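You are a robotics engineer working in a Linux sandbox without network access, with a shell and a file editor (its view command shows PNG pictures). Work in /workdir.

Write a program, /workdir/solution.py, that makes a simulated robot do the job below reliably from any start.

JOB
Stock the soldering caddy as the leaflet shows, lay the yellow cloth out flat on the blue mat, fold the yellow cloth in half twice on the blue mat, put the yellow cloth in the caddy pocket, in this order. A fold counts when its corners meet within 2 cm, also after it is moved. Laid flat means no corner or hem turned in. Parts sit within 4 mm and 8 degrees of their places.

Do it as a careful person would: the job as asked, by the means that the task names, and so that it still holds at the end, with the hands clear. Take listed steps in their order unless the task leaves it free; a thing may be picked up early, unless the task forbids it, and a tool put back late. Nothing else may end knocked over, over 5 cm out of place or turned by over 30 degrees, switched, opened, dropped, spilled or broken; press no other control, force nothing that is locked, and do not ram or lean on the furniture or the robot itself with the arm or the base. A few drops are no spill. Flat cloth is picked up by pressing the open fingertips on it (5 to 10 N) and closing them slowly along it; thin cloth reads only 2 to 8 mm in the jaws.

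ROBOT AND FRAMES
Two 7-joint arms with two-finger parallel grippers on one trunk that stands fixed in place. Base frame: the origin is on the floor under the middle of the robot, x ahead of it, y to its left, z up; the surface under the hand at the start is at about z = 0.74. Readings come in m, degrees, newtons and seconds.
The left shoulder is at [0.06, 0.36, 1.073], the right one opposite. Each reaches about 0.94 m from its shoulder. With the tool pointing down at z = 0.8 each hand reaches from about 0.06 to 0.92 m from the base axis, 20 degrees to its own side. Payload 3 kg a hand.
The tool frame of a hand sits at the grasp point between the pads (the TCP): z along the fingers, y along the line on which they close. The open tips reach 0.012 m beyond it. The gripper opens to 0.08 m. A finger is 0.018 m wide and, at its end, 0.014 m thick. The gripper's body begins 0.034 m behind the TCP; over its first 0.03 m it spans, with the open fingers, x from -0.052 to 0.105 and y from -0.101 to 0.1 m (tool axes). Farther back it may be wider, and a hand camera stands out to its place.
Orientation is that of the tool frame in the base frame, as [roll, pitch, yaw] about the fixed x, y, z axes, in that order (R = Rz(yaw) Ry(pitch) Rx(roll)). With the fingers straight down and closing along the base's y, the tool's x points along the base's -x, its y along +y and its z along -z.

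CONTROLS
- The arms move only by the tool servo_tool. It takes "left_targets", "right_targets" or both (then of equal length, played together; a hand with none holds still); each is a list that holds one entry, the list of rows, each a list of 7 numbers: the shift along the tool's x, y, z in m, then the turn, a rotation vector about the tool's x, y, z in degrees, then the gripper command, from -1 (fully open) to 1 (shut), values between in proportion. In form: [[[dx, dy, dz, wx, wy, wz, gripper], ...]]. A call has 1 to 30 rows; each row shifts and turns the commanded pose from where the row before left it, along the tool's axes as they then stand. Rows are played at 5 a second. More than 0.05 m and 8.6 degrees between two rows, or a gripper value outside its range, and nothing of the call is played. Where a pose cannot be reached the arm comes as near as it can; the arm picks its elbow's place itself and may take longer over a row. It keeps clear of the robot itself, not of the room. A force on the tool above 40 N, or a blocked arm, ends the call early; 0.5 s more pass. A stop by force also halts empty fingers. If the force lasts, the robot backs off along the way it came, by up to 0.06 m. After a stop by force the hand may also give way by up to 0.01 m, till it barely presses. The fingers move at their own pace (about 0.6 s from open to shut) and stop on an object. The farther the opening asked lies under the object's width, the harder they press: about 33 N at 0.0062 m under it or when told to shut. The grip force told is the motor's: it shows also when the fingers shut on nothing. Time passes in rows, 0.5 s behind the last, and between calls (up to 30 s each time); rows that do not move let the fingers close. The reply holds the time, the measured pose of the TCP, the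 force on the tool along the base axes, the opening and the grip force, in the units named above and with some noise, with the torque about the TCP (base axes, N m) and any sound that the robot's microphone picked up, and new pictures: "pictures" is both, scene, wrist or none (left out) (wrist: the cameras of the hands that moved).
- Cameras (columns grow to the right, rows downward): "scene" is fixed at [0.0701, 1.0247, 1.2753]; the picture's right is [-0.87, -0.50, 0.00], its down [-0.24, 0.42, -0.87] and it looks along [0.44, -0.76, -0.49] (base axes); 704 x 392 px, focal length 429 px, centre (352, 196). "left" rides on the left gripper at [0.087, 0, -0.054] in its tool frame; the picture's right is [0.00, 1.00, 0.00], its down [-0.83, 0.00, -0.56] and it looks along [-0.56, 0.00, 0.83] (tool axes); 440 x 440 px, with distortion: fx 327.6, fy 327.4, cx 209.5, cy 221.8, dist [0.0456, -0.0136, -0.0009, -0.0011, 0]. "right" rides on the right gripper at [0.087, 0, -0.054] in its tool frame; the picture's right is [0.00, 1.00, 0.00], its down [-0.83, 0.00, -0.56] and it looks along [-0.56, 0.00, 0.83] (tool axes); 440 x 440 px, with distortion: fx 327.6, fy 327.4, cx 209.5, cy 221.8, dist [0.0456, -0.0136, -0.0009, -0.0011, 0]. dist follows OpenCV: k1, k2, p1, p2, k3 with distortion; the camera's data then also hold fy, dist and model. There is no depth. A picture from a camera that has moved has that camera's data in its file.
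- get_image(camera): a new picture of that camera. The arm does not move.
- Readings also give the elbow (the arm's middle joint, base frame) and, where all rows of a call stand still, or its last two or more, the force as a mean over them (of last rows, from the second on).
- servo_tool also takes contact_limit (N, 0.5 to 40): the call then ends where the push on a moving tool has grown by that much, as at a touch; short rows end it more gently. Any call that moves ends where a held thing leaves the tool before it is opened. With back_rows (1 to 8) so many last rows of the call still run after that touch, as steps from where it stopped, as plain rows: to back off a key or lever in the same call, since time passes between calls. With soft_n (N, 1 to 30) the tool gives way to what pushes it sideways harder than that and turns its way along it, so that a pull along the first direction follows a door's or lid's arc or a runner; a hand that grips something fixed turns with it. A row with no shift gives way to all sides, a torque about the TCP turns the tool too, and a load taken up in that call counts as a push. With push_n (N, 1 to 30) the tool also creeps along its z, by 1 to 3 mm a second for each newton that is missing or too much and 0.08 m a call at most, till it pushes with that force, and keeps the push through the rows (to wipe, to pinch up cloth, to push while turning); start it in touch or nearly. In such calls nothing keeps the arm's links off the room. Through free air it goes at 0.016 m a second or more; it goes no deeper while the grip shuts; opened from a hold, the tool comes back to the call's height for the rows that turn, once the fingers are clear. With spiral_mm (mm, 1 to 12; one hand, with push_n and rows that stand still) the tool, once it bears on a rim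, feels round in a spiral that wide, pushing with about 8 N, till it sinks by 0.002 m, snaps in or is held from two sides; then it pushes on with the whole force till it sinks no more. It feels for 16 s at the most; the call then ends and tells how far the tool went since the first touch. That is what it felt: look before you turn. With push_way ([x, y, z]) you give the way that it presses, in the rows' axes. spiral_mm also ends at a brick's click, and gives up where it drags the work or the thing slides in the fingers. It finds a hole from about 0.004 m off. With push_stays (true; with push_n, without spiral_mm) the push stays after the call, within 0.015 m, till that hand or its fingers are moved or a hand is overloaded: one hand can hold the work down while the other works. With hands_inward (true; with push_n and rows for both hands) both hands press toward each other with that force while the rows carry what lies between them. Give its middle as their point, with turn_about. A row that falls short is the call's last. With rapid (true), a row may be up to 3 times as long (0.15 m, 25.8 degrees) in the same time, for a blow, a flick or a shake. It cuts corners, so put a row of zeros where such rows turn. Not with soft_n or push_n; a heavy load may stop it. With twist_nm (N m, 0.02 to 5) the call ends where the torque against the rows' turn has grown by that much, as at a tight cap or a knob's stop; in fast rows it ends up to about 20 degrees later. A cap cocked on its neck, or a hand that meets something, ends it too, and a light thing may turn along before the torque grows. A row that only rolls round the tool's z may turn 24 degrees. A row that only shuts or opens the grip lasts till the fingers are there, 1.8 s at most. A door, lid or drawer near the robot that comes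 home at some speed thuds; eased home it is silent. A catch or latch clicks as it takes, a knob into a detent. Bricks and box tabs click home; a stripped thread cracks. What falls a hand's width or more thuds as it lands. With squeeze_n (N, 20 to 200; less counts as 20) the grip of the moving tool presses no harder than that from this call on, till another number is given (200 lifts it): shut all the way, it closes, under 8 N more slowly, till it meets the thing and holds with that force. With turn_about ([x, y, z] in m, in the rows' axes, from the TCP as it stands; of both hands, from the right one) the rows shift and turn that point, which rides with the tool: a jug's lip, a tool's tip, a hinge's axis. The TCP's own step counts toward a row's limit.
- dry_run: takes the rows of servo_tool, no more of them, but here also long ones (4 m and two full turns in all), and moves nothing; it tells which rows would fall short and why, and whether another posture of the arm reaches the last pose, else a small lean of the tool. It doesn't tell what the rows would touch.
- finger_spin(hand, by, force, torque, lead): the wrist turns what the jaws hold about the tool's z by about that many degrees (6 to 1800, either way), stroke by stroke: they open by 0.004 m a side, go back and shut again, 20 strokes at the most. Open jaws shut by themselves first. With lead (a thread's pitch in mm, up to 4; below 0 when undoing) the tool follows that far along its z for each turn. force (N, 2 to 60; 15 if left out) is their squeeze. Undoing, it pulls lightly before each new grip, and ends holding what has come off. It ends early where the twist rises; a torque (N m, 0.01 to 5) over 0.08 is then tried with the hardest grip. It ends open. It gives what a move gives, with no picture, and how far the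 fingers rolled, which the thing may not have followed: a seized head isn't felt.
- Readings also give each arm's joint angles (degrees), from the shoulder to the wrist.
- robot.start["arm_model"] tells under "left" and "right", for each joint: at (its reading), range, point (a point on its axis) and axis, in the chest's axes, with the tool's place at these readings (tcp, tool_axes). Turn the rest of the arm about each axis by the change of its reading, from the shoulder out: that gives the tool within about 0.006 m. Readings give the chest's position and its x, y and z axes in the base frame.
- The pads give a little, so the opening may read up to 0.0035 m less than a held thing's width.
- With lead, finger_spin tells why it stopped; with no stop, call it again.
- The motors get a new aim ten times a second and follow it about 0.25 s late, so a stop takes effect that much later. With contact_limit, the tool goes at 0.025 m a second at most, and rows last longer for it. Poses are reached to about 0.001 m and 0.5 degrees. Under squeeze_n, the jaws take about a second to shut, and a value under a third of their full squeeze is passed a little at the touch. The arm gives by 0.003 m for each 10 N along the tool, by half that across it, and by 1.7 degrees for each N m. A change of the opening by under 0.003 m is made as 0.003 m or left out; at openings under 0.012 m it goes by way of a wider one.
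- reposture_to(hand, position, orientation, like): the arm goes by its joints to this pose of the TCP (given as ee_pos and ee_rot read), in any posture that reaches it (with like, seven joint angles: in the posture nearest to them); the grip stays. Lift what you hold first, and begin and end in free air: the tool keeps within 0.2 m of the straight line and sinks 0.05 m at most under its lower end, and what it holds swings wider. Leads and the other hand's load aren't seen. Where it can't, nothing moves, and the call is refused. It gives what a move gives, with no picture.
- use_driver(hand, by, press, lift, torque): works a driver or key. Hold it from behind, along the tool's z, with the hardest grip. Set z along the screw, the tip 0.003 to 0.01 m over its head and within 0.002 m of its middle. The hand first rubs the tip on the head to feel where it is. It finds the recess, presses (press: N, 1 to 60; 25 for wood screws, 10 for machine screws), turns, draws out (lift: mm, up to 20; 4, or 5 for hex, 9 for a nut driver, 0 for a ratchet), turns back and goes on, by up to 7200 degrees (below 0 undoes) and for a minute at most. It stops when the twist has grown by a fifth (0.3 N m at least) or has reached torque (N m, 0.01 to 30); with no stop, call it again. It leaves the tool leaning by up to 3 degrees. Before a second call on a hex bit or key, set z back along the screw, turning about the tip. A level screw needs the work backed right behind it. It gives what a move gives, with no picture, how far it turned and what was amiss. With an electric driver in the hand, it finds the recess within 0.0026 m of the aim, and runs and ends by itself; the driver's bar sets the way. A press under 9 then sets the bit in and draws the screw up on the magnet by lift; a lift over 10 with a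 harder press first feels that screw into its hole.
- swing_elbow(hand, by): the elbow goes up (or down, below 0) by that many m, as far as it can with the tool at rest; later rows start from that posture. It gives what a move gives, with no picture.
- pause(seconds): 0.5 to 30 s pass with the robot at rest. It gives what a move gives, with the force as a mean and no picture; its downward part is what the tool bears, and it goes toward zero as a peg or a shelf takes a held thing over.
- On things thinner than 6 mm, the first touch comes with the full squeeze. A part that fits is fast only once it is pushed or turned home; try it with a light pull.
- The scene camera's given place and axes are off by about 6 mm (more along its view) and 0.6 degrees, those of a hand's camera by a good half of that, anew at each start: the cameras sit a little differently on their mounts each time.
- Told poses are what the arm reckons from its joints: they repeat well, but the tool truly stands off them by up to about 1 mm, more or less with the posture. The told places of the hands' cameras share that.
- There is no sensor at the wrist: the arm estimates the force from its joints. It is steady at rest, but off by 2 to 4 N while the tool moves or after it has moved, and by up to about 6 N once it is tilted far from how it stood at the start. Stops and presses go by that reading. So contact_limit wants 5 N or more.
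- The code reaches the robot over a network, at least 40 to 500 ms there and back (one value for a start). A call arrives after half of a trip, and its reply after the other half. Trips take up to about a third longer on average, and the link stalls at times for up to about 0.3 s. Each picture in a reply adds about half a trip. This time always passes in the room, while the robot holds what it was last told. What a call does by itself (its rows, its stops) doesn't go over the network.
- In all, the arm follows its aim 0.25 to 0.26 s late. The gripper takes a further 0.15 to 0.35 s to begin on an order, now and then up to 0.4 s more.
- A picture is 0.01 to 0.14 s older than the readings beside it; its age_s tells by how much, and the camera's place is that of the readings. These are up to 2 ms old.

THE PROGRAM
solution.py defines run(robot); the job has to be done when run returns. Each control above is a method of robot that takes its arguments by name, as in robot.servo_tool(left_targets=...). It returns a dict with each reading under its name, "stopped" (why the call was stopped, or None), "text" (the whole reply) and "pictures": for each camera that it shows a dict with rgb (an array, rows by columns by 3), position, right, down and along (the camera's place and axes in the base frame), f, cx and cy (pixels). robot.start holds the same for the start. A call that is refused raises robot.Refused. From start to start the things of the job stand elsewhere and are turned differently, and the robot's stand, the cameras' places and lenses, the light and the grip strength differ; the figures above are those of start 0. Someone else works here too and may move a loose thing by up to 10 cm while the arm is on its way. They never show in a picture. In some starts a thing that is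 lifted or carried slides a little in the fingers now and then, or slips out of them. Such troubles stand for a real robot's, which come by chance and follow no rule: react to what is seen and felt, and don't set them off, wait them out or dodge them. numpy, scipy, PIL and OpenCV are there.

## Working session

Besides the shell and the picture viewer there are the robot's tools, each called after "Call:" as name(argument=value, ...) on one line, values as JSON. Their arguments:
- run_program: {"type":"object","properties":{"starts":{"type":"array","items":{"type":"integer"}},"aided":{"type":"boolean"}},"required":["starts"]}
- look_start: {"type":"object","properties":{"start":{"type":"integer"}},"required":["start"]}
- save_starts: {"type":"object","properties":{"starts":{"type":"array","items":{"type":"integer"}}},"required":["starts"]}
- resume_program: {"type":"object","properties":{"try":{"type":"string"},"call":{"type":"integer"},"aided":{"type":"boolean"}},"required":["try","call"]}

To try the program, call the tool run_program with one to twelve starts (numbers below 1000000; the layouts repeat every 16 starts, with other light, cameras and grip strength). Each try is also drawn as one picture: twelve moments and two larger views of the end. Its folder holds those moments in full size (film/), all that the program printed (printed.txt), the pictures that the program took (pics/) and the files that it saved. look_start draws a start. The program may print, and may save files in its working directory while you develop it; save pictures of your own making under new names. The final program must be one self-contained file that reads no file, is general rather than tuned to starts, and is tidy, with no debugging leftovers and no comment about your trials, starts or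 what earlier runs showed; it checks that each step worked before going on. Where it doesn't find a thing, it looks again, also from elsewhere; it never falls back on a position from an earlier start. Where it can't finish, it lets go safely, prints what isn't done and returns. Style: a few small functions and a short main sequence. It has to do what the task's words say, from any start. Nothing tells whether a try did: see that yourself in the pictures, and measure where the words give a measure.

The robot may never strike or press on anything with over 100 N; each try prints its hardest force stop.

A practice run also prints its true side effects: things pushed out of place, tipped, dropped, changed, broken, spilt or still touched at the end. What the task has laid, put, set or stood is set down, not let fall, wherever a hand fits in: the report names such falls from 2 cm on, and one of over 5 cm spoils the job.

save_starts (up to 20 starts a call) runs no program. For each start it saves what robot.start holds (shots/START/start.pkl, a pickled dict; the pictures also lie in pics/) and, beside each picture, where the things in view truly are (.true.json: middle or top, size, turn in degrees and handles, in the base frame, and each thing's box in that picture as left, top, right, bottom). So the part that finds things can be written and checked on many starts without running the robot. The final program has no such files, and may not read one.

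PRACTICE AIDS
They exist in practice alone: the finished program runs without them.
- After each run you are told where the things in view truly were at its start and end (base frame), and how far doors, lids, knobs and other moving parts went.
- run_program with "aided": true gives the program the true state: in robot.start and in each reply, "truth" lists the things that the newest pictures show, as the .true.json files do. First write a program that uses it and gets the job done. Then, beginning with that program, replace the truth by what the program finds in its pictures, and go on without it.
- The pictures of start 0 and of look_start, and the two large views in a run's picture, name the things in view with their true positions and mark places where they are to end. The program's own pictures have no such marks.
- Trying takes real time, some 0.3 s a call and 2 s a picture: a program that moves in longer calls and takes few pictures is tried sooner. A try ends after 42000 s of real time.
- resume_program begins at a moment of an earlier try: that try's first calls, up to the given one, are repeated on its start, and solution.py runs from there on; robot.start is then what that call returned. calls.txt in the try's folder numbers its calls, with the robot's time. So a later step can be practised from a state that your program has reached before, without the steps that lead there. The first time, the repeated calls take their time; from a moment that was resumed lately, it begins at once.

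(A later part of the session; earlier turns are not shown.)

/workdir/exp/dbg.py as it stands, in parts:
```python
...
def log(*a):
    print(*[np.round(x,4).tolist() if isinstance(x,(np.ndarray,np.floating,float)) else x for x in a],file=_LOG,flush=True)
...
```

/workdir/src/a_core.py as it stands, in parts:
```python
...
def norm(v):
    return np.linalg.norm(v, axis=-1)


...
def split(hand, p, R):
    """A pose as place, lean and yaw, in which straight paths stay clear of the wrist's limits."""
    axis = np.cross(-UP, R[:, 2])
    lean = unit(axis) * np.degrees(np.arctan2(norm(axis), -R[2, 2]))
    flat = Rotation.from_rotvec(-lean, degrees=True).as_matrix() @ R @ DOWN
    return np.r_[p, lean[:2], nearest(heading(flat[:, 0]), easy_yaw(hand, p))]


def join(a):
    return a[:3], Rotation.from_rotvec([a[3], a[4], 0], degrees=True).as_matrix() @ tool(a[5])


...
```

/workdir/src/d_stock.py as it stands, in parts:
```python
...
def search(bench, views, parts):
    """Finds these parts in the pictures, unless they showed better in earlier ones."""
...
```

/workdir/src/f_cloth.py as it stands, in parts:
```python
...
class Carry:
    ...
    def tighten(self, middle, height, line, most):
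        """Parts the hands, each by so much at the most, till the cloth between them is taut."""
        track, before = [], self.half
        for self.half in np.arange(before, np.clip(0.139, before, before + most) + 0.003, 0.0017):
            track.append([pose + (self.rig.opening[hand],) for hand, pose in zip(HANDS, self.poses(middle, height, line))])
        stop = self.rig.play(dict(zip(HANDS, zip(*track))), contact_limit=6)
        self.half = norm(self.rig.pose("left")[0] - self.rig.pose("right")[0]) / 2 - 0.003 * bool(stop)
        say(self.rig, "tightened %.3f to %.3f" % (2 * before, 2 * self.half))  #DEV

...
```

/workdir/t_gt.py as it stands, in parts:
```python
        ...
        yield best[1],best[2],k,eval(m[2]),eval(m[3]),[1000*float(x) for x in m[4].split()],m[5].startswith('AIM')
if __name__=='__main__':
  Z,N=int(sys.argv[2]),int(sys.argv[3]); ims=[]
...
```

```bash
cd /workdir; cat ld.py; cat t_ops.py; cat t_seq.py; python3 t_ops.py 050
```

```text
# ld.py RUN starts.. : per-attempt summary of the folding part
import sys,re,numpy as np
R=sys.argv[1]
for s in sys.argv[2:]:
    T=open(f'runs/{R}_start{s}/log.txt').read(); print('==',s); out=''; n=0; t=0
    for l in T[max(T.find('END stock'),0):].split('\n'):
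        if l.startswith('  plan'): out+='P'
        elif l.startswith('  sweep'): out+='S'
        elif l.startswith('  fetch'): out+='F'
        elif l.startswith('  wipe'): out+='~'
        elif l.startswith('lip grip'): out+=' L'+l.split()[2]+':'+'/'.join('%.1f'%(float(x)*1000) for x in re.findall(r' w ([0-9.]+)',l))+' '
        elif l.startswith('HEIGHTS'): out+=' H'+l[l.index('['):].replace(', ',',').replace(' true ','').replace(' t ','@').split('.')[0]+' '
        elif l.startswith('  gate'): out+=' G'+','.join('%.0f'%(1000*float(x)) for x in l.split()[1:])+'\n  '
        elif l.startswith('pinched') and re.match(r'pinched (Ridge [12]|Pinch 4)',l) and len(re.findall(r' w ([0-9.]+)',l))==2: out+=' w'+'/'.join('%.1f'%(float(x)*1000) for x in re.findall(r' w ([0-9.]+)',l))
        elif l.startswith('  STOP') and 'changed by as much' not in l: out+=' !left' if 'left the tool' in l else ' !force'
        elif l.startswith(('ONCE','TWICE','POCKET')): out+=' '+re.sub(r' xy .*\]\] ',' ',l).replace(', ',',').split(' top')[0].replace(' gaps','')
        elif 'folded?' in l: out+=l.replace('.0,',',').replace('.0]',']').replace(', ',',').replace('folded? ','').replace(' missing ','m')[1:]+'\n  '
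    print('  '+out)
# stats of spreads: t_ops.py RUN..
import sys,re,glob,numpy as np
R=[]
for run in sys.argv[1:]:
  for f in sorted(glob.glob(f'runs/{run}_start*/log.txt')):
    op=None; a=None
    for l in open(f):
        if l.startswith('state'):
            b=float(l.split('open ')[1].split()[0])
            if op and 'kind' in op: op['to']=b; R.append(op)
            op={'from':b,'f':f[5:17],'stop':0}
        elif op is None: continue
        elif l.startswith('  plan'): op['worth']=float(l.split()[1]); op['kind']='P'
        elif l.startswith('  sweep'): op['kind']='SW'
        elif l.startswith('pinched') and 'w' not in op:
            op['w']=[float(x)*1000 for x in re.findall(r' w ([0-9.]+)',l)]; m=re.search(r'stretch \[(.*?)\]',l); op['st']=min(map(float,m[1].split())) if m else np.nan
        elif 'laid flipped' in l: op['flip']='True' in l
        elif l.startswith('  STOP') and 'changed by as much' not in l: op['stop']+=1
        elif l.startswith('AIM'): op=None
P=[o for o in R if o['kind']=='P' and 'flip' in o]
def show(t,S):
    if S: print('%-34s n%3d  from %.2f to %.2f  gain>.12: %2d  loss<-.05: %2d  >=.97: %d'%(t,len(S),np.mean([o['from'] for o in S]),np.mean([o['to'] for o in S]),sum(o['to']-o['from']>.12 for o in S),sum(o['to']-o['from']<-.05 for o in S),sum(o['to']>=.97 for o in S)))
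for lo,hi in((0,.45),(.45,.8),(.8,1.1)):
    S=[o for o in P if lo<=o['from']<hi]
    for fl in (True,False): show(f'{lo}-{hi} flip {fl}',[o for o in S if o['flip']==fl])
    for a,b in((0,3.15),(3.15,4.5),(4.5,99)): show(f'   wmax {a}-{b}',[o for o in S if a<=max(o['w'])<b])
    for a,b in((-1,.1),(.1,.5),(.5,1.3),(1.3,2.4),(2.4,9)): show(f'   worth {a}-{b}',[o for o in S if a<=o['worth']<b])
    show('   stops',[o for o in S if o['stop']]); show('   no stops',[o for o in S if not o['stop']])
show('sweeps',[o for o in R if o['kind']=='SW'])
# rectified wide pictures at each 'state' with true corners and planned grips. t_seq.py RUN size ncols starts...
from off import *
import re
Z,N=int(sys.argv[2]),int(sys.argv[3]); rows=[]
for s in sys.argv[4:]:
    s,_,k=s.partition(':'); k=int(k or 0); run='runs/%s_start%s'%(sys.argv[1],s); b=np.array(start_truth(int(s))['caddy board']['centre'][:2])-[.185,.25]
    T=open(run+'/log.txt').read(); st=T.split('\nstate')[1:]
    mount=np.array(eval(re.search(r'SETUP \d+ (.*)',T)[1])[2])
    fs=[f for f in pics(run)[1:] if (v:=view(f)).R[2,2]<-.85 and abs(v.at[2]-1.21)<.008 and abs(v.at[1]-b[1]+.2)<.02 and abs(v.at[0]-b[0]-.075)<.02]
    ims=[]
    for l,f in list(zip(st,fs))[1+k:1+k+N]:
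        c=np.array(eval(l[:l.index(' open')])); v=view(f); v.aim(mount); m=b+[.23,-.21]; h=.23
        gx,gy=np.meshgrid(np.linspace(h,-h,Z),np.linspace(h,-h,Z),indexing='ij'); P=np.stack([gx+m[0],gy+m[1],gx*0+.744],-1)
        q=v.pixels(P).astype(np.float32); im=cv2.remap(v.shot['rgb'][:,:,::-1],q[...,0],q[...,1],cv2.INTER_AREA).astype(float)
        y=im[...,2]>im[...,0]*1.5; im[y]*=(np.clip(1+(im[y][:,2]/np.median(im[y][:,2])-1)*1.5,.2,1.6)*190/np.median(im[y][:,2]))[:,None]; im=np.uint8(np.clip(im,0,255))
        px=lambda w:(int((m[1]+h-w[1])/2/h*Z),int((m[0]+h-w[0])/2/h*Z))
        for p in c: cv2.circle(im,px(v.on_level(v.pixels(p),.744)[0]),2,(0,0,255),-1)
        g=re.search(r'  plan \S+ \w+ (\[\[.*\]\])',l); w=re.search(r'  sweep \w+ (\[.*\])',l)
        for p in (eval(g[1]) if g else [eval(w[1])] if w else []): cv2.circle(im,px(p),5,(255,255,255),1)
        cv2.putText(im,s+' '+os.path.basename(f)[:3],(2,10),0,.35,(255,255,255),1); ims.append(im)
    rows+=ims+[ims[0]*0]*(N-len(ims))
grid(rows,N)
0-0.45 flip True                   n 53  from 0.38 to 0.54  gain>.12: 28  loss<-.05:  2  >=.97: 0
0-0.45 flip False                  n 14  from 0.39 to 0.49  gain>.12:  7  loss<-.05:  2  >=.97: 0
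   wmax 0-3.15                     n  3  from 0.37 to 0.59  gain>.12:  3  loss<-.05:  0  >=.97: 0
   wmax 3.15-4.5                   n 40  from 0.39 to 0.52  gain>.12: 21  loss<-.05:  3  >=.97: 0
   wmax 4.5-99                     n 24  from 0.38 to 0.53  gain>.12: 11  loss<-.05:  1  >=.97: 0
   worth -1-0.1                    n  4  from 0.39 to 0.51  gain>.12:  3  loss<-.05:  0  >=.97: 0
   worth 0.1-0.5                   n 14  from 0.37 to 0.46  gain>.12:  4  loss<-.05:  1  >=.97: 0
   worth 0.5-1.3                   n 37  from 0.39 to 0.54  gain>.12: 20  loss<-.05:  2  >=.97: 0
   worth 1.3-2.4                   n 12  from 0.37 to 0.56  gain>.12:  8  loss<-.05:  1  >=.97: 0
   stops                           n 14  from 0.38 to 0.46  gain>.12:  6  loss<-.05:  2  >=.97: 0
   no stops                        n 53  from 0.38 to 0.54  gain>.12: 29  loss<-.05:  2  >=.97: 0
0.45-0.8 flip True                 n 60  from 0.61 to 0.75  gain>.12: 32  loss<-.05:  4  >=.97: 6
0.45-0.8 flip False                n 22  from 0.63 to 0.62  gain>.12:  4  loss<-.05:  9  >=.97: 0
   wmax 0-3.15                     n 17  from 0.63 to 0.73  gain>.12:  8  loss<-.05:  2  >=.97: 2
   wmax 3.15-4.5                   n 39  from 0.61 to 0.70  gain>.12: 17  loss<-.05:  8  >=.97: 1
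   wmax 4.5-99                     n 26  from 0.61 to 0.71  gain>.12: 11  loss<-.05:  3  >=.97: 3
   worth -1-0.1                    n  7  from 0.61 to 0.53  gain>.12:  0  loss<-.05:  3  >=.97: 0
   worth 0.1-0.5                   n  4  from 0.59 to 0.68  gain>.12:  2  loss<-.05:  1  >=.97: 0
   worth 0.5-1.3                   n 28  from 0.55 to 0.65  gain>.12: 14  loss<-.05:  5  >=.97: 0
   worth 1.3-2.4                   n 24  from 0.61 to 0.75  gain>.12: 13  loss<-.05:  3  >=.97: 1
   worth 2.4-9                     n 19  from 0.73 to 0.82  gain>.12:  7  loss<-.05:  1  >=.97: 5
   stops                           n 17  from 0.62 to 0.65  gain>.12:  5  loss<-.05:  4  >=.97: 1
   no stops                        n 65  from 0.62 to 0.73  gain>.12: 31  loss<-.05:  9  >=.97: 5
0.8-1.1 flip True                  n 23  from 0.89 to 0.90  gain>.12:  3  loss<-.05:  2  >=.97: 11
0.8-1.1 flip False                 n  4  from 0.88 to 0.91  gain>.12:  0  loss<-.05:  0  >=.97: 0
   wmax 0-3.15                     n  8  from 0.91 to 0.95  gain>.12:  1  loss<-.05:  0  >=.97: 4
   wmax 3.15-4.5                   n  8  from 0.87 to 0.87  gain>.12:  0  loss<-.05:  1  >=.97: 3
   wmax 4.5-99                     n 11  from 0.88 to 0.89  gain>.12:  2  loss<-.05:  1  >=.97: 4
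   worth 0.1-0.5                   n  2  from 0.89 to 0.95  gain>.12:  0  loss<-.05:  0  >=.97: 0
   worth 0.5-1.3                   n  1  from 0.86 to 0.81  gain>.12:  0  loss<-.05:  0  >=.97: 0
   worth 1.3-2.4                   n  2  from 0.84 to 0.91  gain>.12:  0  loss<-.05:  0  >=.97: 0
   worth 2.4-9                     n 22  from 0.89 to 0.90  gain>.12:  3  loss<-.05:  2  >=.97: 11
   stops                           n 10  from 0.89 to 0.87  gain>.12:  0  loss<-.05:  1  >=.97: 1
   no stops                        n 17  from 0.88 to 0.92  gain>.12:  3  loss<-.05:  1  >=.97: 10
sweeps                             n 79  from 0.41 to 0.39  gain>.12:  7  loss<-.05: 28  >=.97: 0
```

```bash
cd /workdir; python3 - <<'EOF'
import re
s=open('ld.py').read()
s=s.replace("""out+=' G'+','.join('%.0f'%(1000*float(x)) for x in l.split()[1:])+'\\n  '""","""out+=' G'+re.sub(r'-?[0-9.]+(e-?[0-9]+)?',lambda m:'%.0f'%(1000*float(m[0])),l[7:]).replace(', ',',')+'\\n  '""")
s=s.replace("if l.startswith('  plan'): out+='P'","if l.startswith('state'): out+='%d'%(100*float(l.split('open ')[1].split()[0]))\n        elif l.startswith('  laid'): out+=('' if 'True' in l else 'n')+('' if float(l.split()[4])==0 else l.split()[5][0])\n        elif l.startswith('slid back'): out+=' sl%.1f'%(1000*float(re.findall(r' w ([0-9.]+)',l)[0]))\n        elif l.startswith('  PINCH'): out+='x'\n        elif l.startswith('  plan'): out+='P'")
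s=s.replace("(Ridge [12]|Pinch 4)","(Ridge [12]|HemRidge)")
s=s.replace("' !left' if 'left the tool' in l else ' !force'","'^' if 'left the tool' in l else '!'")
open('ld.py','w').write(s)
EOF
python3 ld.py 050 764 765 766 767 768 769 770 771 772 773 774 775 | cut -c1-330
```

```text
== 764
  2828S39P41P^l46S33Pn50Pl73Pl92 H[16,11,5,14][17,8,7,13]@390  L1:1.7/5.6 ^ H[14,11,6,9][16,8,7,8]@443  G20 [7,17,11,8] [14,11,6,9] 7 67
  P97 H[8,0,0,4][11,1,1,3]@500  G7 [5,3,5,6] [8,0,0,4] 8 18
   w2.6/2.0 ONCE [6,7,287,294,294,300] z [3,7,15,14] [6.8,-1.9,0.7,0]m[5,4,2,2] 0.992
   sl3.3 w3.3/5.0 TWICE [2,12,19,21,24,26] z [1,1,18,16] [3.6,4.5,2.6,0.2]m[5,9,3,5] 1.023
   L4:5.9/2.6  POCKET [2,8,17,19,20,22] z [17,16,33,31] [5,5,5.7,3.7]m[3,6,3,3] 1.059
  24F42P^49Px48S46P!nl72Pn77P^95~ H[20,9,2,0][22,9,1,1]@982  L1:1.7  H[14,9,0,0][16,9,1,1]@1030  G12 [-1,-0,10,15] [14,9,0,0] 7 18
   w2.3/2.6 ONCE [16,37,285,295,296,306] z [1,13,2,7] [10,1.8,4.6,10.9]m[9,2,1,3] 1.04
  53S41Pn48S44Pl74P98 H[14,15,8,0][16,16,10,1]@1293  L1:1.7  L1:1.7  H[4,7,9,0][3,7,10,1]@1363  G5 [1,3,6,5] [4,6,9,0] 7 28
  ^ w3.0/3.6 ONCE [11,12,285,292,296,302] z [11,4,6,1] [7.5,1.5,4.8,-4.4]m[5,1,2,7] 1.0
   sl2.6 sl3.3 w3.3/5.0 TWICE [8,10,11,35,38,42] z [10,1,1,1] [7.5,3.5,2.3,-0.2]m[9,6,7,9] 1.014
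   L4:3.0/2.6  POCKET [9,9,14,32,34,40] z [24,16,16,15] [11.6,9,5.7,4.7]m[10,7,4,6] 1.088
  
== 765
  2727S^34P^l41S38Pl92~ H[14,0,0,10][1,1,2,5]@308  L1:1.7  H[6,0,0,9][7,1,2,3]@368  G16 [16,6,3,24] [6,0,0,9] 7 54
   w2.7/3.2 ONCE [6,14,286,287,295,295] z [7,2,2,10] [-0.2,0.2,-0.8,0.2]m[4,3,1,0] 0.995
   sl6.3^ sl7.2 sl3.8 w3.8/2.1 TWICE [19,42,42,48,61,68] z [3,1,1,8] [6.4,6,17.1,10.9]m[7,8,11,9] 1.106
  28S^28S28S50Pl75Pn56Pl80Pl87~ H[2,12,6,14][2,13,7,7]@841  G44 [25,23,20,83] [2,12,6,14] 7 -7
  Pl85P!n93 H[10,12,9,12][2,14,6,1]@967  L1:2.1/2.3  G22 [18,16,39,-2] [10,12,9,12] 8 37
  P95 H[0,15,12,10][1,17,1,12]@1078  L1:1.7  H[0,9,5,10][1,11,6,12]@1135  G17 [5,10,13,8] [0,9,4,10] 9 30
   w2.8/2.3 ONCE [3,19,286,289,296,298] z [1,1,3,17] [1,1.2,-2.9,0.3]m[5,7,2,2] 0.98
  ^ sl6.1 sl3.6 w3.6/2.2 TWICE [12,14,14,14,20,22] z [4,1,10,1] [4.4,4.5,3.5,-1.1]m[5,7,4,11] 1.014
   L4:3.7/2.8  POCKET [10,10,13,13,13,17] z [19,18,24,15] [6.6,8.2,3.4,4.5]m[5,3,1,6] 1.069
  26F25S25S27S^36P61P!r90~ H[6,5,16,12][1,17,1,1]@1593  L1:2.1  L1:2.5  H[8,8,6,12][1,21,1,1]@1660  G16 [28,17,28,10] [8,8,6,12] 7 10
  P
== 766
  2525S35Pnl52Pl96 H[5,8,0,4][5,3,1,2]@223  G10 [14,1,16,16] [5,8,0,4] 7 38
  ^ w2.4/2.4 ONCE [6,7,290,290,297,297] z [8,3,1,2] [0.9,2.1,1.5,-0.9]m[5,3,2,1] 0.999
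   sl3.5 w3.5/2.1 TWICE [6,10,11,16,17,19] z [9,2,1,4] [4.5,0.9,-3.8,-5.2]m[5,3,4,11] 0.96
   L4:3.8/3.2  POCKET [4,12,13,13,18,21] z [24,17,16,18] [12.3,5.4,4.2,0.4]m[6,6,1,15] 1.057
  26F43Pl51Pl81P^l89~ H[14,6,0,6][1,3,1,6]@589  L1:2.4  H[14,6,0,9][1,3,1,11]@640  G16 [21,11,21,9] [14,6,0,9] 7 24
  P^96 H[10,9,6,2][16,11,1,9]@697  L1:1.8  H[7,10,6,1][7,11,1,9]@746  G15 [2,5,14,14] [7,10,6,1] 8 38
  ^ w2.8/2.4 ONCE [9,13,283,285,289,290] z [29,19,1,10] [2.2,1.8,0.6,0.7]m[4,3,1,1] 1.0
   sl3.2 w3.2/2.1 TWICE [15,17,19,19,21,27] z [1,1,8,21] [4.7,-3,8.4,-0.5]m[8,7,4,8] 1.006
   L4:3.5/2.8  POCKET [2,14,15,16,24,26] z [15,16,25,38] [7.8,3.4,7.6,3.8]m[7,5,2,5] 1.064
  25F35Pnl40S37Pl60S47P72P96~ H[2,9,0,20][1,14,1,25]@1192  L1:1.8  H[2,10,0,14][1,14,1,18]@1228  G12 [7,13,3,18] [2,10,0,14] 7 2
   w2.8/3.5 ONCE [9,22,269,275,289,296] z [6,1,12,18] [2.6,5.6,-2.2,-1.3]m[3,7,1,2] 0.99
  ! sl0.0 sl2.1 sl2.1 sl6.3 w6.3/3.8 TWICE [6,46,83,88,109,115] z [3,9,11,1] [0.3,51.3,17.4,24]m[1,5,20,20] 1.268
  
== 767
  3131S37P^l54Sx53S25S32P44Pn35Pl42S27S^40Pl86P^n81Pr97 H[8,14,2,10][2,16,5,13]@634  G8 [8,15,6,15] [8,14,2,10] 7 34
   w2.9/2.9 ONCE [10,20,279,288,293,302] z [6,1,6,19] [3.4,3.3,-0.3,-1.2]m[4,6,3,1] 0.999
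   sl1.8 sl2.2 sl2.2 w2.2/2.2x ONCE [8,22,245,250,263,269] z [3,1,6,15] [-22.4,-2.9,-25.6,-1.3]m[1,6,3,2] 0.896
  x46S33P53Sx53S33P44Px45Pr57P45P^l42S36P^l54P74Pr88~ H[0,13,2,0][1,1,5,1]@1417  G25 [13,32,10,19] [0,13,2,0] 7 22
  P!!n94 H[14,10,2,5][1,1,5,1]@1491  L1:2.9  H[8,8,2,6][1,1,6,1]@1548  G18 [33,12,23,3] [8,8,2,6] 8 28
  P
== 768
  3232S34Pr37S44P^n61Pnl56S43Pl75Pl75P!nr89 H[14,10,10,0][2,9,13,1]@448  L1:5.3  H[9,10,10,1][1,9,13,1]@513  G15 [34,12,4,7] [9,10,10,1] 7 37
  P97~ H[5,26,5,0][1,28,8,1]@595  L1:1.9  H[4,18,2,0][1,20,7,1]@639  G7 [3,-2,6,5] [4,18,2,0] 8 45
   w2.2/2.7 ONCE [5,10,286,289,295,298] z [1,4,3,1] [2.7,1.9,1.9,0.7]m[5,5,2,0] 1.005
   sl3.3 w3.3/2.2 TWICE [4,9,11,12,16,16] z [3,2,8,3] [2.8,4.3,3,0.1]m[5,5,5,12] 1.014
   L4:3.7/3.2  POCKET [9,10,12,14,15,16] z [18,15,24,16] [6.9,9,4.4,4.8]m[6,4,2,15] 1.061
  26F37Pl48S40Pnl66S41P69Pnl61S30S34P40Pl92~~ H[5,9,14,6][4,1,11,7]@1272  L1:1.6  H[0,6,10,5][4,1,9,7]@1316  G21 [-44,22,34,-66] [0,6,10,5] 7 58
  P^nl96~ H[8,10,14,6][2,9,18,4]@1402  G26 [42,19,9,-2] [8,10,14,6] 8 62
  P33S34P57S36Pl
== 769
  2828S30P^l11S22S33P^43P^l38S39P^l54P72P95~ H[12,12,0,14][15,16,1,19]@511  L1:2.0/2.0  H[8,14,0,8][9,16,1,8]@562  G7 [9,3,6,14] [8,14,0,8] 7 -16
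  P97 H[4,0,0,8][1,1,1,8]@622  G10 [11,6,2,8] [4,0,0,8] 8 4
  ^ w2.5/2.2 ONCE [9,11,286,293,295,303] z [7,7,10,6] [5.9,-2.6,2.4,-0.5]m[3,6,10,4] 0.989
  ^ sl2.0 sl2.5 sl2.5 w2.5/2.2x ONCE [3,10,255,257,265,267] z [5,6,7,6] [-26.9,-3.8,-27.9,-4.1]m[2,2,12,5] 0.869
  x45S^27S43P39Pr72P98~ H[5,6,1,7][7,2,3,6]@993  G19 [2,20,17,16] [5,6,1,6] 7 -6
  P97~ H[17,0,8,8][18,1,2,7]@1082  L1:1.4  H[11,0,8,9][12,1,1,7]@1141  G17 [2,10,19,5] [11,0,8,9] 8 -6
  P^l92~ H[12,0,0,7][10,1,1,6]@1210  L1:2.5  H[18,0,0,7][16,1,1,6]@1263  G22 [6,20,24,35] [18,0,0,7] 9 21
  P99 H[12,0,8,6][13,1,1,6]@1330  L1:1.7  H[3,0,9,7][5,1,1,6]@1380  G18 [3,10,18,10] [3,0,9,6] 10 -4
  ^ w2.5/2.2 ONCE [16,33,266,281,291,306] z [10,18,8,11] [8,1.8,2.2,10.7]m[22,5,2,3] 1.021
  52S45Pl61P^nl64Pr89~ H[2,15,10,12][3,1,11,1]@1644  L1:2.5  L1:2.8  G25 [26,-1,22,34] [2,15,10,12] 7 6
  P^91~ H[0,6,10,7][1,1,10,7]@1771  G28 [37,16,2,12] [0,6,10,7] 8 6
  P^r
== 770
  2828S39P^l83Pl71Pl77S49Pl77Pl83Pl79Pl80Pl76Pl79S42Pl74Pnl60Pnr59S52Pl71Pl92~ H[0,12,10,6][1,14,13,1]@933  G16 [12,10,20,5] [0,12,10,6] 7 28
  P98~ H[2,5,10,4][2,6,18,1]@1013  G12 [1,1,14,18] [2,5,10,4] 8 47
   w2.4/2.4 ONCE [4,5,289,289,293,294] z [1,3,1,1] [3.3,0.6,3.1,1.9]m[7,4,1,0] 1.01
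   sl1.8 sl6.9 sl4.3 w4.3/2.4 TWICE [10,11,16,25,26,35] z [23,23,13,21] [7.5,1.9,6,2.4]m[7,1,2,7] 1.047
   L4:3.7/2.5  POCKET [5,14,18,18,19,22] z [27,26,15,24] [8.5,6.6,5.6,5.8]m[5,1,2,7] 1.078
  26F38P51Pr73P^r77P^97~ H[12,4,2,4][22,1,1,19]@1452  L1:1.9  H[9,2,8,6][11,1,1,19]@1510  G9 [10,5,23,2] [9,2,8,6] 7 47
  P98 H[10,0,0,11][14,1,1,15]@1575  L1:1.8/1.8  H[8,0,0,6][8,1,1,8]@1623  G5 [0,3,3,-2] [8,0,0,6] 8 50
   w2.9/2.7 ONCE [3,5,294,296,297,299] z [10,13,15,11] [3.4,1.3,2.2,0]m[1,3,1,1] 1.005
   sl2.7 sl6.6 sl6.6 w6.6/2.1 TWICE [3,14,15,18,21,22] z [1,1,13,14] [4.3,0.9,2.6,0.8]m[5,5,1,7] 1.018
   L4:4.0/3.2  POCKET [2,9,15,16,18,18] z [16,15,31,30] [5.7,5.9,6.6,4.9]m[5,3,3,6] 1.067
  
== 771
  2222S39Pl51P!56P98 H[13,10,0,8][14,1,1,11]@271  L1:1.6  H[6,0,0,8][8,1,1,11]@322  G6 [2,10,8,-0] [6,0,0,8] 7 24
   w2.7/2.7 ONCE [5,8,291,293,295,297] z [14,11,2,10] [1.7,2.5,1.1,-0.1]m[5,3,2,1] 1.0
   sl3.1 w3.1/4.7 TWICE [4,8,9,12,13,16] z [1,2,5,14] [6.4,-0.1,3.9,-1.5]m[3,4,3,9] 1.015
   L4:3.5/8.2  POCKET [3,9,11,13,23,24] z [15,17,22,28] [5.4,10.9,2.8,2.3]m[6,5,9,8] 1.05
  26F35Pl63Pn67P97 H[5,8,5,8][6,14,5,8]@670  G5 [7,7,5,4] [4,8,4,8] 7 16
   w2.7/2.7 ONCE [5,11,292,293,295,296] z [1,6,9,11] [1.3,0.7,-0.9,0.4]m[4,3,1,0] 0.989
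   sl6.6 sl6.2 sl3.5 w3.5/2.7 TWICE [7,8,9,49,52,57] z [1,6,9,10] [4.8,3,1.4,-0.3]m[6,4,4,7] 1.007
   L4:2.7/2.7  POCKET [5,9,12,19,21,22] z [17,21,27,15] [7.4,6,6.4,4.6]m[5,4,3,5] 1.07
  27F33P43S51P48P84Pr97~ H[14,8,16,10][16,10,22,15]@1120  L1:2.0  L1:2.0  H[8,8,7,12][10,10,8,14]@1184  G4 [4,2,5,-3] [8,8,7,12] 7 26
  ^ w2.7/2.0 ONCE [11,19,294,294,296,297] z [19,1,2,13] [4.4,1.8,2,-0.5]m[4,4,2,1] 0.997
   sl3.5 w3.5/5.9 TWICE [15,15,15,19,21,29] z [1,11,7,22] [2.7,9.5,0.1,3.5]m[6,3,3,8] 1.031
   L4:3.5/1.6  POCKET [6,11,12,15,16,17] z [15,18,20,31] [5.2,6,8.4,4.6]m[7,4,5,5] 1.06
  
== 772
  3232P50Pl87~~ H[8,7,5,14][1,8,5,1]@228  L1:2.3  G32 [7,15,26,71] [8,6,5,14] 7 -10
  P97 H[4,11,0,14][5,13,1,13]@326  L1:1.8  H[2,12,0,4][5,13,1,4]@370  G8 [6,5,6,14] [2,12,0,4] 8 6
  ^ w2.3/2.1 ONCE [6,13,292,294,296,299] z [13,4,4,1] [2.2,3,-2.9,1.1]m[6,2,1,3] 0.999
   sl5.7 sl3.5 w3.5/2.1 TWICE [4,10,14,14,15,18] z [15,1,2,1] [4.4,2.9,5.2,-1.4]m[4,7,4,5] 1.024
   L4:6.0/3.7  POCKET [4,14,16,19,25,25] z [36,15,17,17] [5.3,13.6,0.2,4.6]m[6,8,4,16] 1.043
  26F34P^50Pl71Pl80Pl98 H[13,0,6,13][15,1,6,13]@755  L1:1.6/0.9  H[14,0,6,8][14,1,6,7]@807  G5 [4,4,6,10] [14,0,6,8] 7 -6
  Pr95 H[12,8,0,11][13,1,3,13]@871  L1:1.8/1.8  H[6,8,0,8][6,1,3,9]@920  G8 [9,19,2,2] [6,8,0,8] 8 14
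   w2.8/2.8 ONCE [9,13,287,294,295,301] z [1,12,17,12] [4.2,-0.2,-0,1.4]m[5,2,2,2] 0.995
   sl3.2 w3.2/2.3 TWICE [5,12,13,17,17,22] z [2,1,18,14] [2.6,2.2,4.2,-2.8]m[4,2,4,4] 1.01
   L4:5.7/3.0  POCKET [4,13,14,22,27,30] z [19,15,28,28] [8.8,6.1,7.2,1]m[6,6,2,7] 1.061
  26F37S33Pl74P98 H[10,8,0,12][7,7,1,13]@1231  L1:1.8/1.8  H[8,8,0,6][1,6,1,6]@1281  G10 [13,4,5,8] [8,8,0,6] 7 3
   w2.8/2.8 ONCE [5,6,288,289,293,293] z [2,2,7,4] [1.2,2.7,-1.7,3.2]m[5,10,1,1] 0.996
   sl3.7 w3.7/2.1 TWICE [9,10,11,15,17,18] z [15,4,1,7] [4,-0.7,4.9,0.4]m[5,5,1,12] 1.001
   L4:6.2/4.1  POCKET [7,8,13,13,17,18] z [29,18,15,21] [5.6,9.8,3.6,5.5]m[5,6,8,9] 1.059
  
== 773
  2727S36Pl50Pl48Pl51S27S38Pnl72Pl72Pl78Pl56S^38P63Pr69Pr70Pr72Pr73S39Pnl54S50P^l47P^nl50S45Pl74Pl74P^nl61S28S41P39Pr37S
== 774
  2424S40Pn55Pnl71S53P61P^n59P!!^n28S^47S41P41P!!!n36S!43P^l30S30S30S40Pn34Pl47Pl40S42Pl68P!nl61P25S36Pnl46S44P46Pl57S42Pl72P!n56P!^n
== 775
  2525S25S41P55Pl74Pnl56Pn92~ H[11,0,0,11][1,1,1,1]@399  L1:2.1/2.4  G22 [16,2,33,7] [11,0,0,11] 7 -6
  P^r39S50Pnl62Pn49P^x46S38Pn37Pr35S43Pl55Pl54P^nl56S39P44Pr52S42Px41Px41S47Pl71Pl64Pl68S^65Pl
```

```bash
cd /workdir; python3 t_seq.py 050 160 12 770 773 773:12 774 774:12 775 775:12 768:8
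```

```text
(no output)
```

View /workdir/v/m.png

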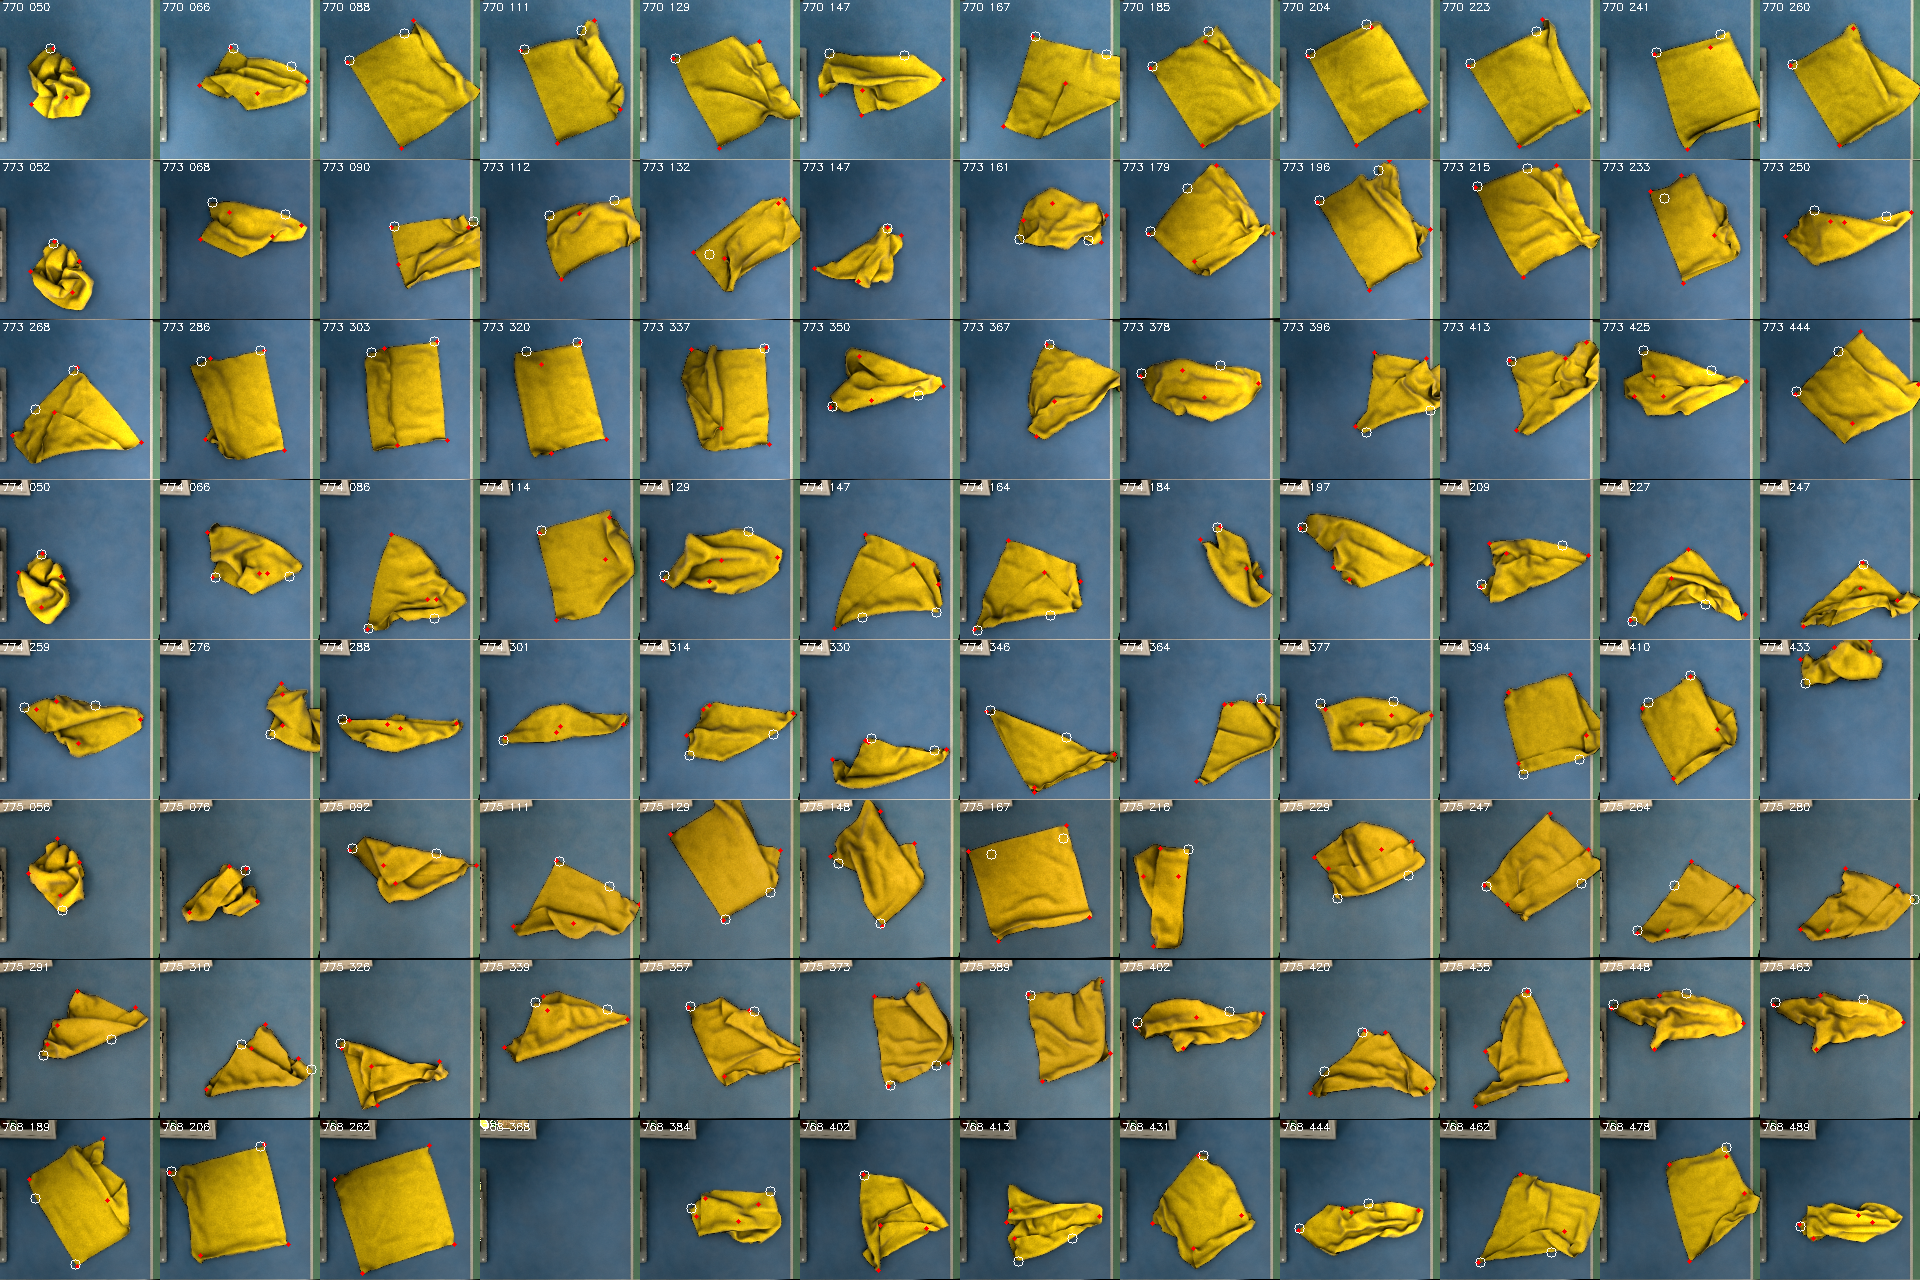

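```bash
cd /workdir; cat src/d_bench.py; ls runs | cut -c1-3 | uniq -c | tail -14; ls runs/044_start720 runs/048_start736 | head -20
```

```text
# ---------------------------------------------------------------- the bench

CELL = 0.002
LEVELS = MAT + 0.0001 + np.r_[np.arange(0, 0.11, 0.002), np.arange(0.11, 0.28, 0.01)]
FIXTURES = [box((-0.135, -0.285, -0.032), (0.135, 0.215, -0.022)), box((-0.106, -0.271, -0.03), (0.106, 0.065, -0.018)),
            box((-0.122, -0.285, -0.03), (0.122, -0.27, -0.012)), box((-0.122, 0.06, -0.03), (0.122, 0.082, -0.012)),
            box((-0.106, -0.064, -0.02), (0.106, 0.065, 0)), box((-0.106, -0.271, -0.02), (0.106, -0.264, 0)),
            box((-0.106, -0.271, -0.02), (-0.1, 0, 0)), box((0.1, -0.271, -0.02), (0.106, 0, 0)),
            box((0.025, -0.82, -0.032), (0.3, -0.775, 0.015)), box((-0.2, -0.82, -0.032), (0.3, -0.797, 0.015))]
SHELF = np.array([0.25, 0.11, 0.285])


class Bench:
    """Where the caddy and the parts are, and where the mat has been seen to be free."""

    def __init__(self, caddy, parts, views):
        self.caddy, self.parts = caddy, parts
        board = placed(np.mgrid[-0.12:0.12:0.005, 0.085:0.205:0.005, -0.022:-0.021].reshape(3, -1).T, caddy)
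        self.grey = np.nanmedian(np.vstack([sample(view.rgb, view.pixels(board), np.nan) for view in views]), 0)
        self.grid = np.mgrid[-0.36:0.46:CELL, -0.8:0.66:CELL, 0:1][..., 0].transpose(1, 2, 0) + above(caddy[0], 0)
        self.free = self.grid[..., 0] < caddy[0][0] + np.where(self.grid[..., 1] < caddy[0][1] - 0.66, 0.28, 0.15)
        self.corner, self.pocket = placed(np.array([[-0.185, -0.285, 0], [0, -0.164, 0]]), caddy)[:, :2]

    def note(self, view):
        self.free |= sample((blue(view) | yellow(view)) & ~view.covered_by(view.fingers, 3), view.pixels(self.grid)) > 0.5
        return classify(view, self.parts, self.grey)

    def cells(self, points):
        return (points[..., :2] - self.grid[0, 0, :2]) / CELL

    def footprint(self, corners):
        mask = np.zeros(self.free.shape, np.uint8)
        return cv2.fillConvexPoly(mask, cv2.convexHull(np.int32(self.cells(corners)[:, ::-1] * 16)), 1, shift=4) > 0

    def solids(self, but=()):
        return [solid for part in self.parts if part.pose and part not in but for solid in part.at()]

    def heights(self, solids, sides):
        """The height of everything on the bench; what is not known is taken to rise like the leaflet, its sides so many times steeper."""
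        for solid in solids:
            self.free |= cv2.dilate(np.uint8(self.footprint(solid)), np.ones((7, 7))) > 0
        patches = ndimage.label(self.free)[0]
        heights = MAT + np.clip(2.7 * CELL * (ndimage.distance_transform_edt(patches != patches[0, 0], (1, sides)) - 1), 0, 0.265)
        for solid in [placed(corners, self.caddy) for corners in FIXTURES] + solids:
            faces, under = ConvexHull(solid).equations, self.footprint(solid)
            faces = faces[faces[:, 2] > 0.05]
            heights[under] = np.maximum(heights[under], ((self.grid[under][:, :2] @ faces[:, :2].T + faces[:, 3]) / -faces[:, 2]).min(1))
        return heights

    def under_shelf(self, pose):
        """Whether the hand keeps clear of the wall shelf behind the board."""
        return not (placed(placed(PALM_SKIN, pose), inverse(self.caddy)) > SHELF).all(1).any()

    def seat(self, part, yaw):
        return compose(self.caddy, (np.r_[part.hole, HOLE_FLOOR - CADDY_TOP + part.size[2] / 2], turn(UP, yaw)))


def skin(solids, step):
    """Points all over the faces of convex solids."""
    weights = np.array([(a, b, 40 - a - b) for a in range(41) for b in range(41 - a)]) / 40
    points = np.vstack([weights @ corners[face] for corners in solids for face in ConvexHull(corners).simplices])
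    return points[np.unique(np.round(points / step), axis=0, return_index=True)[1]]


PALM_SKIN = skin(PALM, 0.008)
FINGER_SKIN = skin([box((-0.009, 0, -0.008), (0.009, 0.014, 0.012)), box((-0.0105, 0.005, -0.034), (0.0105, 0.027, -0.008))], 0.003)


class Terrain:
    """The room that the bench leaves to a hand that comes straight down."""

    def __init__(self, bench, solids, sides=1):
        self.bench, self.heights = bench, bench.heights(solids, sides)
        gaps = [cv2.distanceTransform(np.uint8(self.heights < z), cv2.DIST_L2, 5) * CELL for z in LEVELS]
        self.gaps = np.array([0 * gaps[0]] + gaps, np.float32)

    def cell(self, points):
        return tuple(np.clip(np.int32(self.bench.cells(points) + 0.5), 0, np.array(self.heights.shape) - 1).T)

    def room(self, points):
        """The level distance from each point to anything that is as high."""
        return self.gaps[(np.searchsorted(LEVELS, points[:, 2]), *self.cell(points))] - CELL / 2

    def room_for_hand(self, pose, opening):
        finger = FINGER_SKIN + [0, opening / 2, 0]
        return min(self.room(placed(np.r_[finger, finger * [1, -1, 1]], raised(pose, -0.001))).min(),
                   self.room(placed(PALM_SKIN, raised(pose, -0.003))).min() - 0.005)

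    def keep_off(self, p, R):
        """The place, drawn back as far as it takes to keep the gripper's body off the things on the bench."""
        places, palm = p + np.arange(0, 0.3, 0.005)[:, None] * [-1, 0, 0.3], PALM_SKIN @ R.T - 0.003 * UP
        q = next((q for q in places if self.room(q + palm).min() > 0.003), p)  #DEV
        if norm(q - p) > 0.001 and p[2] < MAT + 0.06: log("  KEPT OFF", p, q - p)  #DEV
        return next((q for q in places if self.room(q + palm).min() > 0.003), p)
      1 037
     12 038
     12 039
     12 040
      1 041
      1 042
     12 043
     12 044
      1 045
      1 046
      1 047
     12 048
     12 049
     12 050
runs/044_start720:
calls.txt
film.png
log.txt
printed.txt
solution.py

runs/048_start736:
calls.txt
film
film.png
keep001.pkl
keep002.pkl
keep003.pkl
keep004.pkl
keep005.pkl
keep006.pkl
keep007.pkl
keep008.pkl
keep009.pkl
```

```bash
cd /workdir; cat > t_sp.py <<'EOF'
# spreads by true-corner features: t_sp.py RUNS
import sys,re,glob,numpy as np
def load(runs):
  R=[]
  for run in runs:
   for f in sorted(glob.glob(f'runs/{run}_start*/log.txt')):
    op=None
    for l in open(f):
        if l.startswith(('state','close')):
            b=float(l.split('open ')[1].split()[0]); c=np.array(eval(l[5:l.index(' open')]))
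            if op and 'kind' in op: op['to']=b; op['c2']=c; R.append(op)
            op={'from':b,'f':f[5:17],'stop':0,'c':c,'force':0}
        elif op is None: continue
        elif l.startswith('  plan'):
            op['worth']=float(l.split()[1]); op['kind']='P'; op['lead']=l.split()[2]; g=op['g']=np.array(eval(re.search(r'\[\[.*\]\]',l)[0]))
            d=np.linalg.norm(g[:,None]-op['c'][None,:,:2],axis=2); op['i']=d.argmin(1); op['d']=d.min(1); op['adj']=(op['i'][0]-op['i'][1])%2==1; op['span']=np.linalg.norm(g[0]-g[1]); op['line']=np.degrees(np.arctan2(*(g[0]-g[1])[::-1]))
        elif l.startswith('  sweep'): op['kind']='SW'; op['g']=np.array(eval(re.search(r'\[.*\]',l)[0])); op['d']=np.linalg.norm(op['g']-op['c'][:,:2],axis=1).min()
        elif l.startswith('pinched') and 'w' not in op:
            op['w']=[float(x)*1000 for x in re.findall(r' w ([0-9.]+)',l)]; m=re.search(r'stretch \[(.*?)\]',l); op['st']=min(map(float,m[1].split())) if m else np.nan
        elif l.startswith('tightened'): op['t']=[float(l.split()[1]),float(l.split()[3])]
        elif 'laid flipped' in l: op['flip']='True' in l
        elif l.startswith('  STOP') and 'changed by as much' not in l:
            op['stop']+=1; op['force']+='left the tool' not in l
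        elif l.startswith('AIM'): op=None
  return R
def show(t,S):
    if S: print('%-34s n%3d  from %.2f to %.2f  q %s  >=.87: %2d >=.96: %d'%(t,len(S),np.mean([o['from'] for o in S]),np.mean([o['to'] for o in S]),np.percentile([o['to'] for o in S],[10,25,50,75,90]).round(2),sum(o['to']>=.87 for o in S),sum(o['to']>=.96 for o in S)))
if __name__=='__main__':
  R=load(sys.argv[1:]); P=[o for o in R if o['kind']=='P' and 'flip' in o]
  for fl in (True,False):
    S=[o for o in P if o['flip']==fl]; print('flip',fl)
    T=[o for o in S if o['adj'] and o['d'].max()<.03 and o['span']>.2]
    for a,b in((0,.6),(.6,.85),(.85,1.1)): show(f' both adj from {a}-{b}',[o for o in T if a<=o['from']<b])
    show(' both diag',[o for o in S if not o['adj'] and o['d'].max()<.03])
    for k,h in enumerate(('left','right')):
        U=[o for o in S if o['d'][k]<.03 and o['d'][1-k]>=.03]
        for a,b in((.03,.05),(.05,.08),(.08,1)): show(f' {h} corner, other {a}-{b}',[o for o in U if a<=o['d'][1-k]<b])
    show(' none',[o for o in S if o['d'].min()>=.03])
  for a,b in((-.3,-.15),(-.15,-.1),(-.1,-.05),(-.05,0),(0,.05),(.05,1)):
    S=[o for o in R if 'st' in o and a<=o['st']<b]; print('stretch',a,b,len(S),'force stops',sum(o['force']>0 for o in S))
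EOF
python3 t_sp.py 039 043 044 048 049 050
```

```text
flip True
 both adj from 0-0.6               n 25  from 0.48 to 0.79  q [0.49 0.6  0.88 0.96 0.97]  >=.87: 13 >=.96: 8
 both adj from 0.6-0.85            n 43  from 0.75 to 0.94  q [0.88 0.94 0.96 0.97 0.98]  >=.87: 40 >=.96: 26
 both adj from 0.85-1.1            n106  from 0.95 to 0.97  q [0.95 0.96 0.98 0.99 0.99]  >=.87: 104 >=.96: 88
 both diag                         n 12  from 0.40 to 0.44  q [0.38 0.39 0.44 0.46 0.52]  >=.87:  0 >=.96: 0
 left corner, other 0.03-0.05      n 48  from 0.53 to 0.70  q [0.45 0.57 0.71 0.82 0.93]  >=.87: 10 >=.96: 3
 left corner, other 0.05-0.08      n 77  from 0.56 to 0.68  q [0.37 0.49 0.68 0.93 0.97]  >=.87: 24 >=.96: 13
 left corner, other 0.08-1         n 71  from 0.58 to 0.66  q [0.44 0.56 0.7  0.79 0.86]  >=.87:  7 >=.96: 0
 right corner, other 0.03-0.05     n 46  from 0.66 to 0.75  q [0.4  0.61 0.84 0.94 0.96]  >=.87: 20 >=.96: 6
 right corner, other 0.05-0.08     n 61  from 0.73 to 0.81  q [0.6  0.73 0.83 0.95 0.97]  >=.87: 27 >=.96: 12
 right corner, other 0.08-1        n 17  from 0.59 to 0.60  q [0.37 0.45 0.59 0.72 0.75]  >=.87:  1 >=.96: 0
 none                              n 97  from 0.43 to 0.61  q [0.44 0.5  0.59 0.72 0.84]  >=.87:  7 >=.96: 1
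flip False
 both adj from 0-0.6               n  3  from 0.52 to 0.95  q [0.92 0.94 0.97 0.97 0.97]  >=.87:  3 >=.96: 2
 both adj from 0.6-0.85            n  6  from 0.69 to 0.88  q [0.77 0.82 0.94 0.94 0.94]  >=.87:  4 >=.96: 0
 both adj from 0.85-1.1            n 10  from 0.93 to 0.94  q [0.92 0.93 0.94 0.95 0.96]  >=.87: 10 >=.96: 2
 both diag                         n  2  from 0.49 to 0.59  q [0.54 0.56 0.6  0.63 0.66]  >=.87:  0 >=.96: 0
 left corner, other 0.03-0.05      n  5  from 0.51 to 0.63  q [0.46 0.49 0.52 0.7  0.87]  >=.87:  1 >=.96: 1
 left corner, other 0.05-0.08      n 22  from 0.64 to 0.67  q [0.54 0.58 0.66 0.72 0.85]  >=.87:  2 >=.96: 1
 left corner, other 0.08-1         n 23  from 0.55 to 0.54  q [0.35 0.46 0.54 0.62 0.71]  >=.87:  0 >=.96: 0
 right corner, other 0.03-0.05     n  4  from 0.70 to 0.88  q [0.83 0.86 0.89 0.91 0.92]  >=.87:  3 >=.96: 0
 right corner, other 0.05-0.08     n  8  from 0.68 to 0.74  q [0.61 0.66 0.75 0.83 0.88]  >=.87:  2 >=.96: 0
 right corner, other 0.08-1        n  6  from 0.68 to 0.58  q [0.48 0.52 0.54 0.58 0.74]  >=.87:  1 >=.96: 0
 none                              n 29  from 0.44 to 0.52  q [0.36 0.44 0.52 0.61 0.7 ]  >=.87:  0 >=.96: 0
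stretch -0.3 -0.15 0 force stops 0
stretch -0.15 -0.1 13 force stops 5
stretch -0.1 -0.05 46 force stops 17
stretch -0.05 0 96 force stops 19
stretch 0 0.05 163 force stops 8
stretch 0.05 1 729 force stops 8
```

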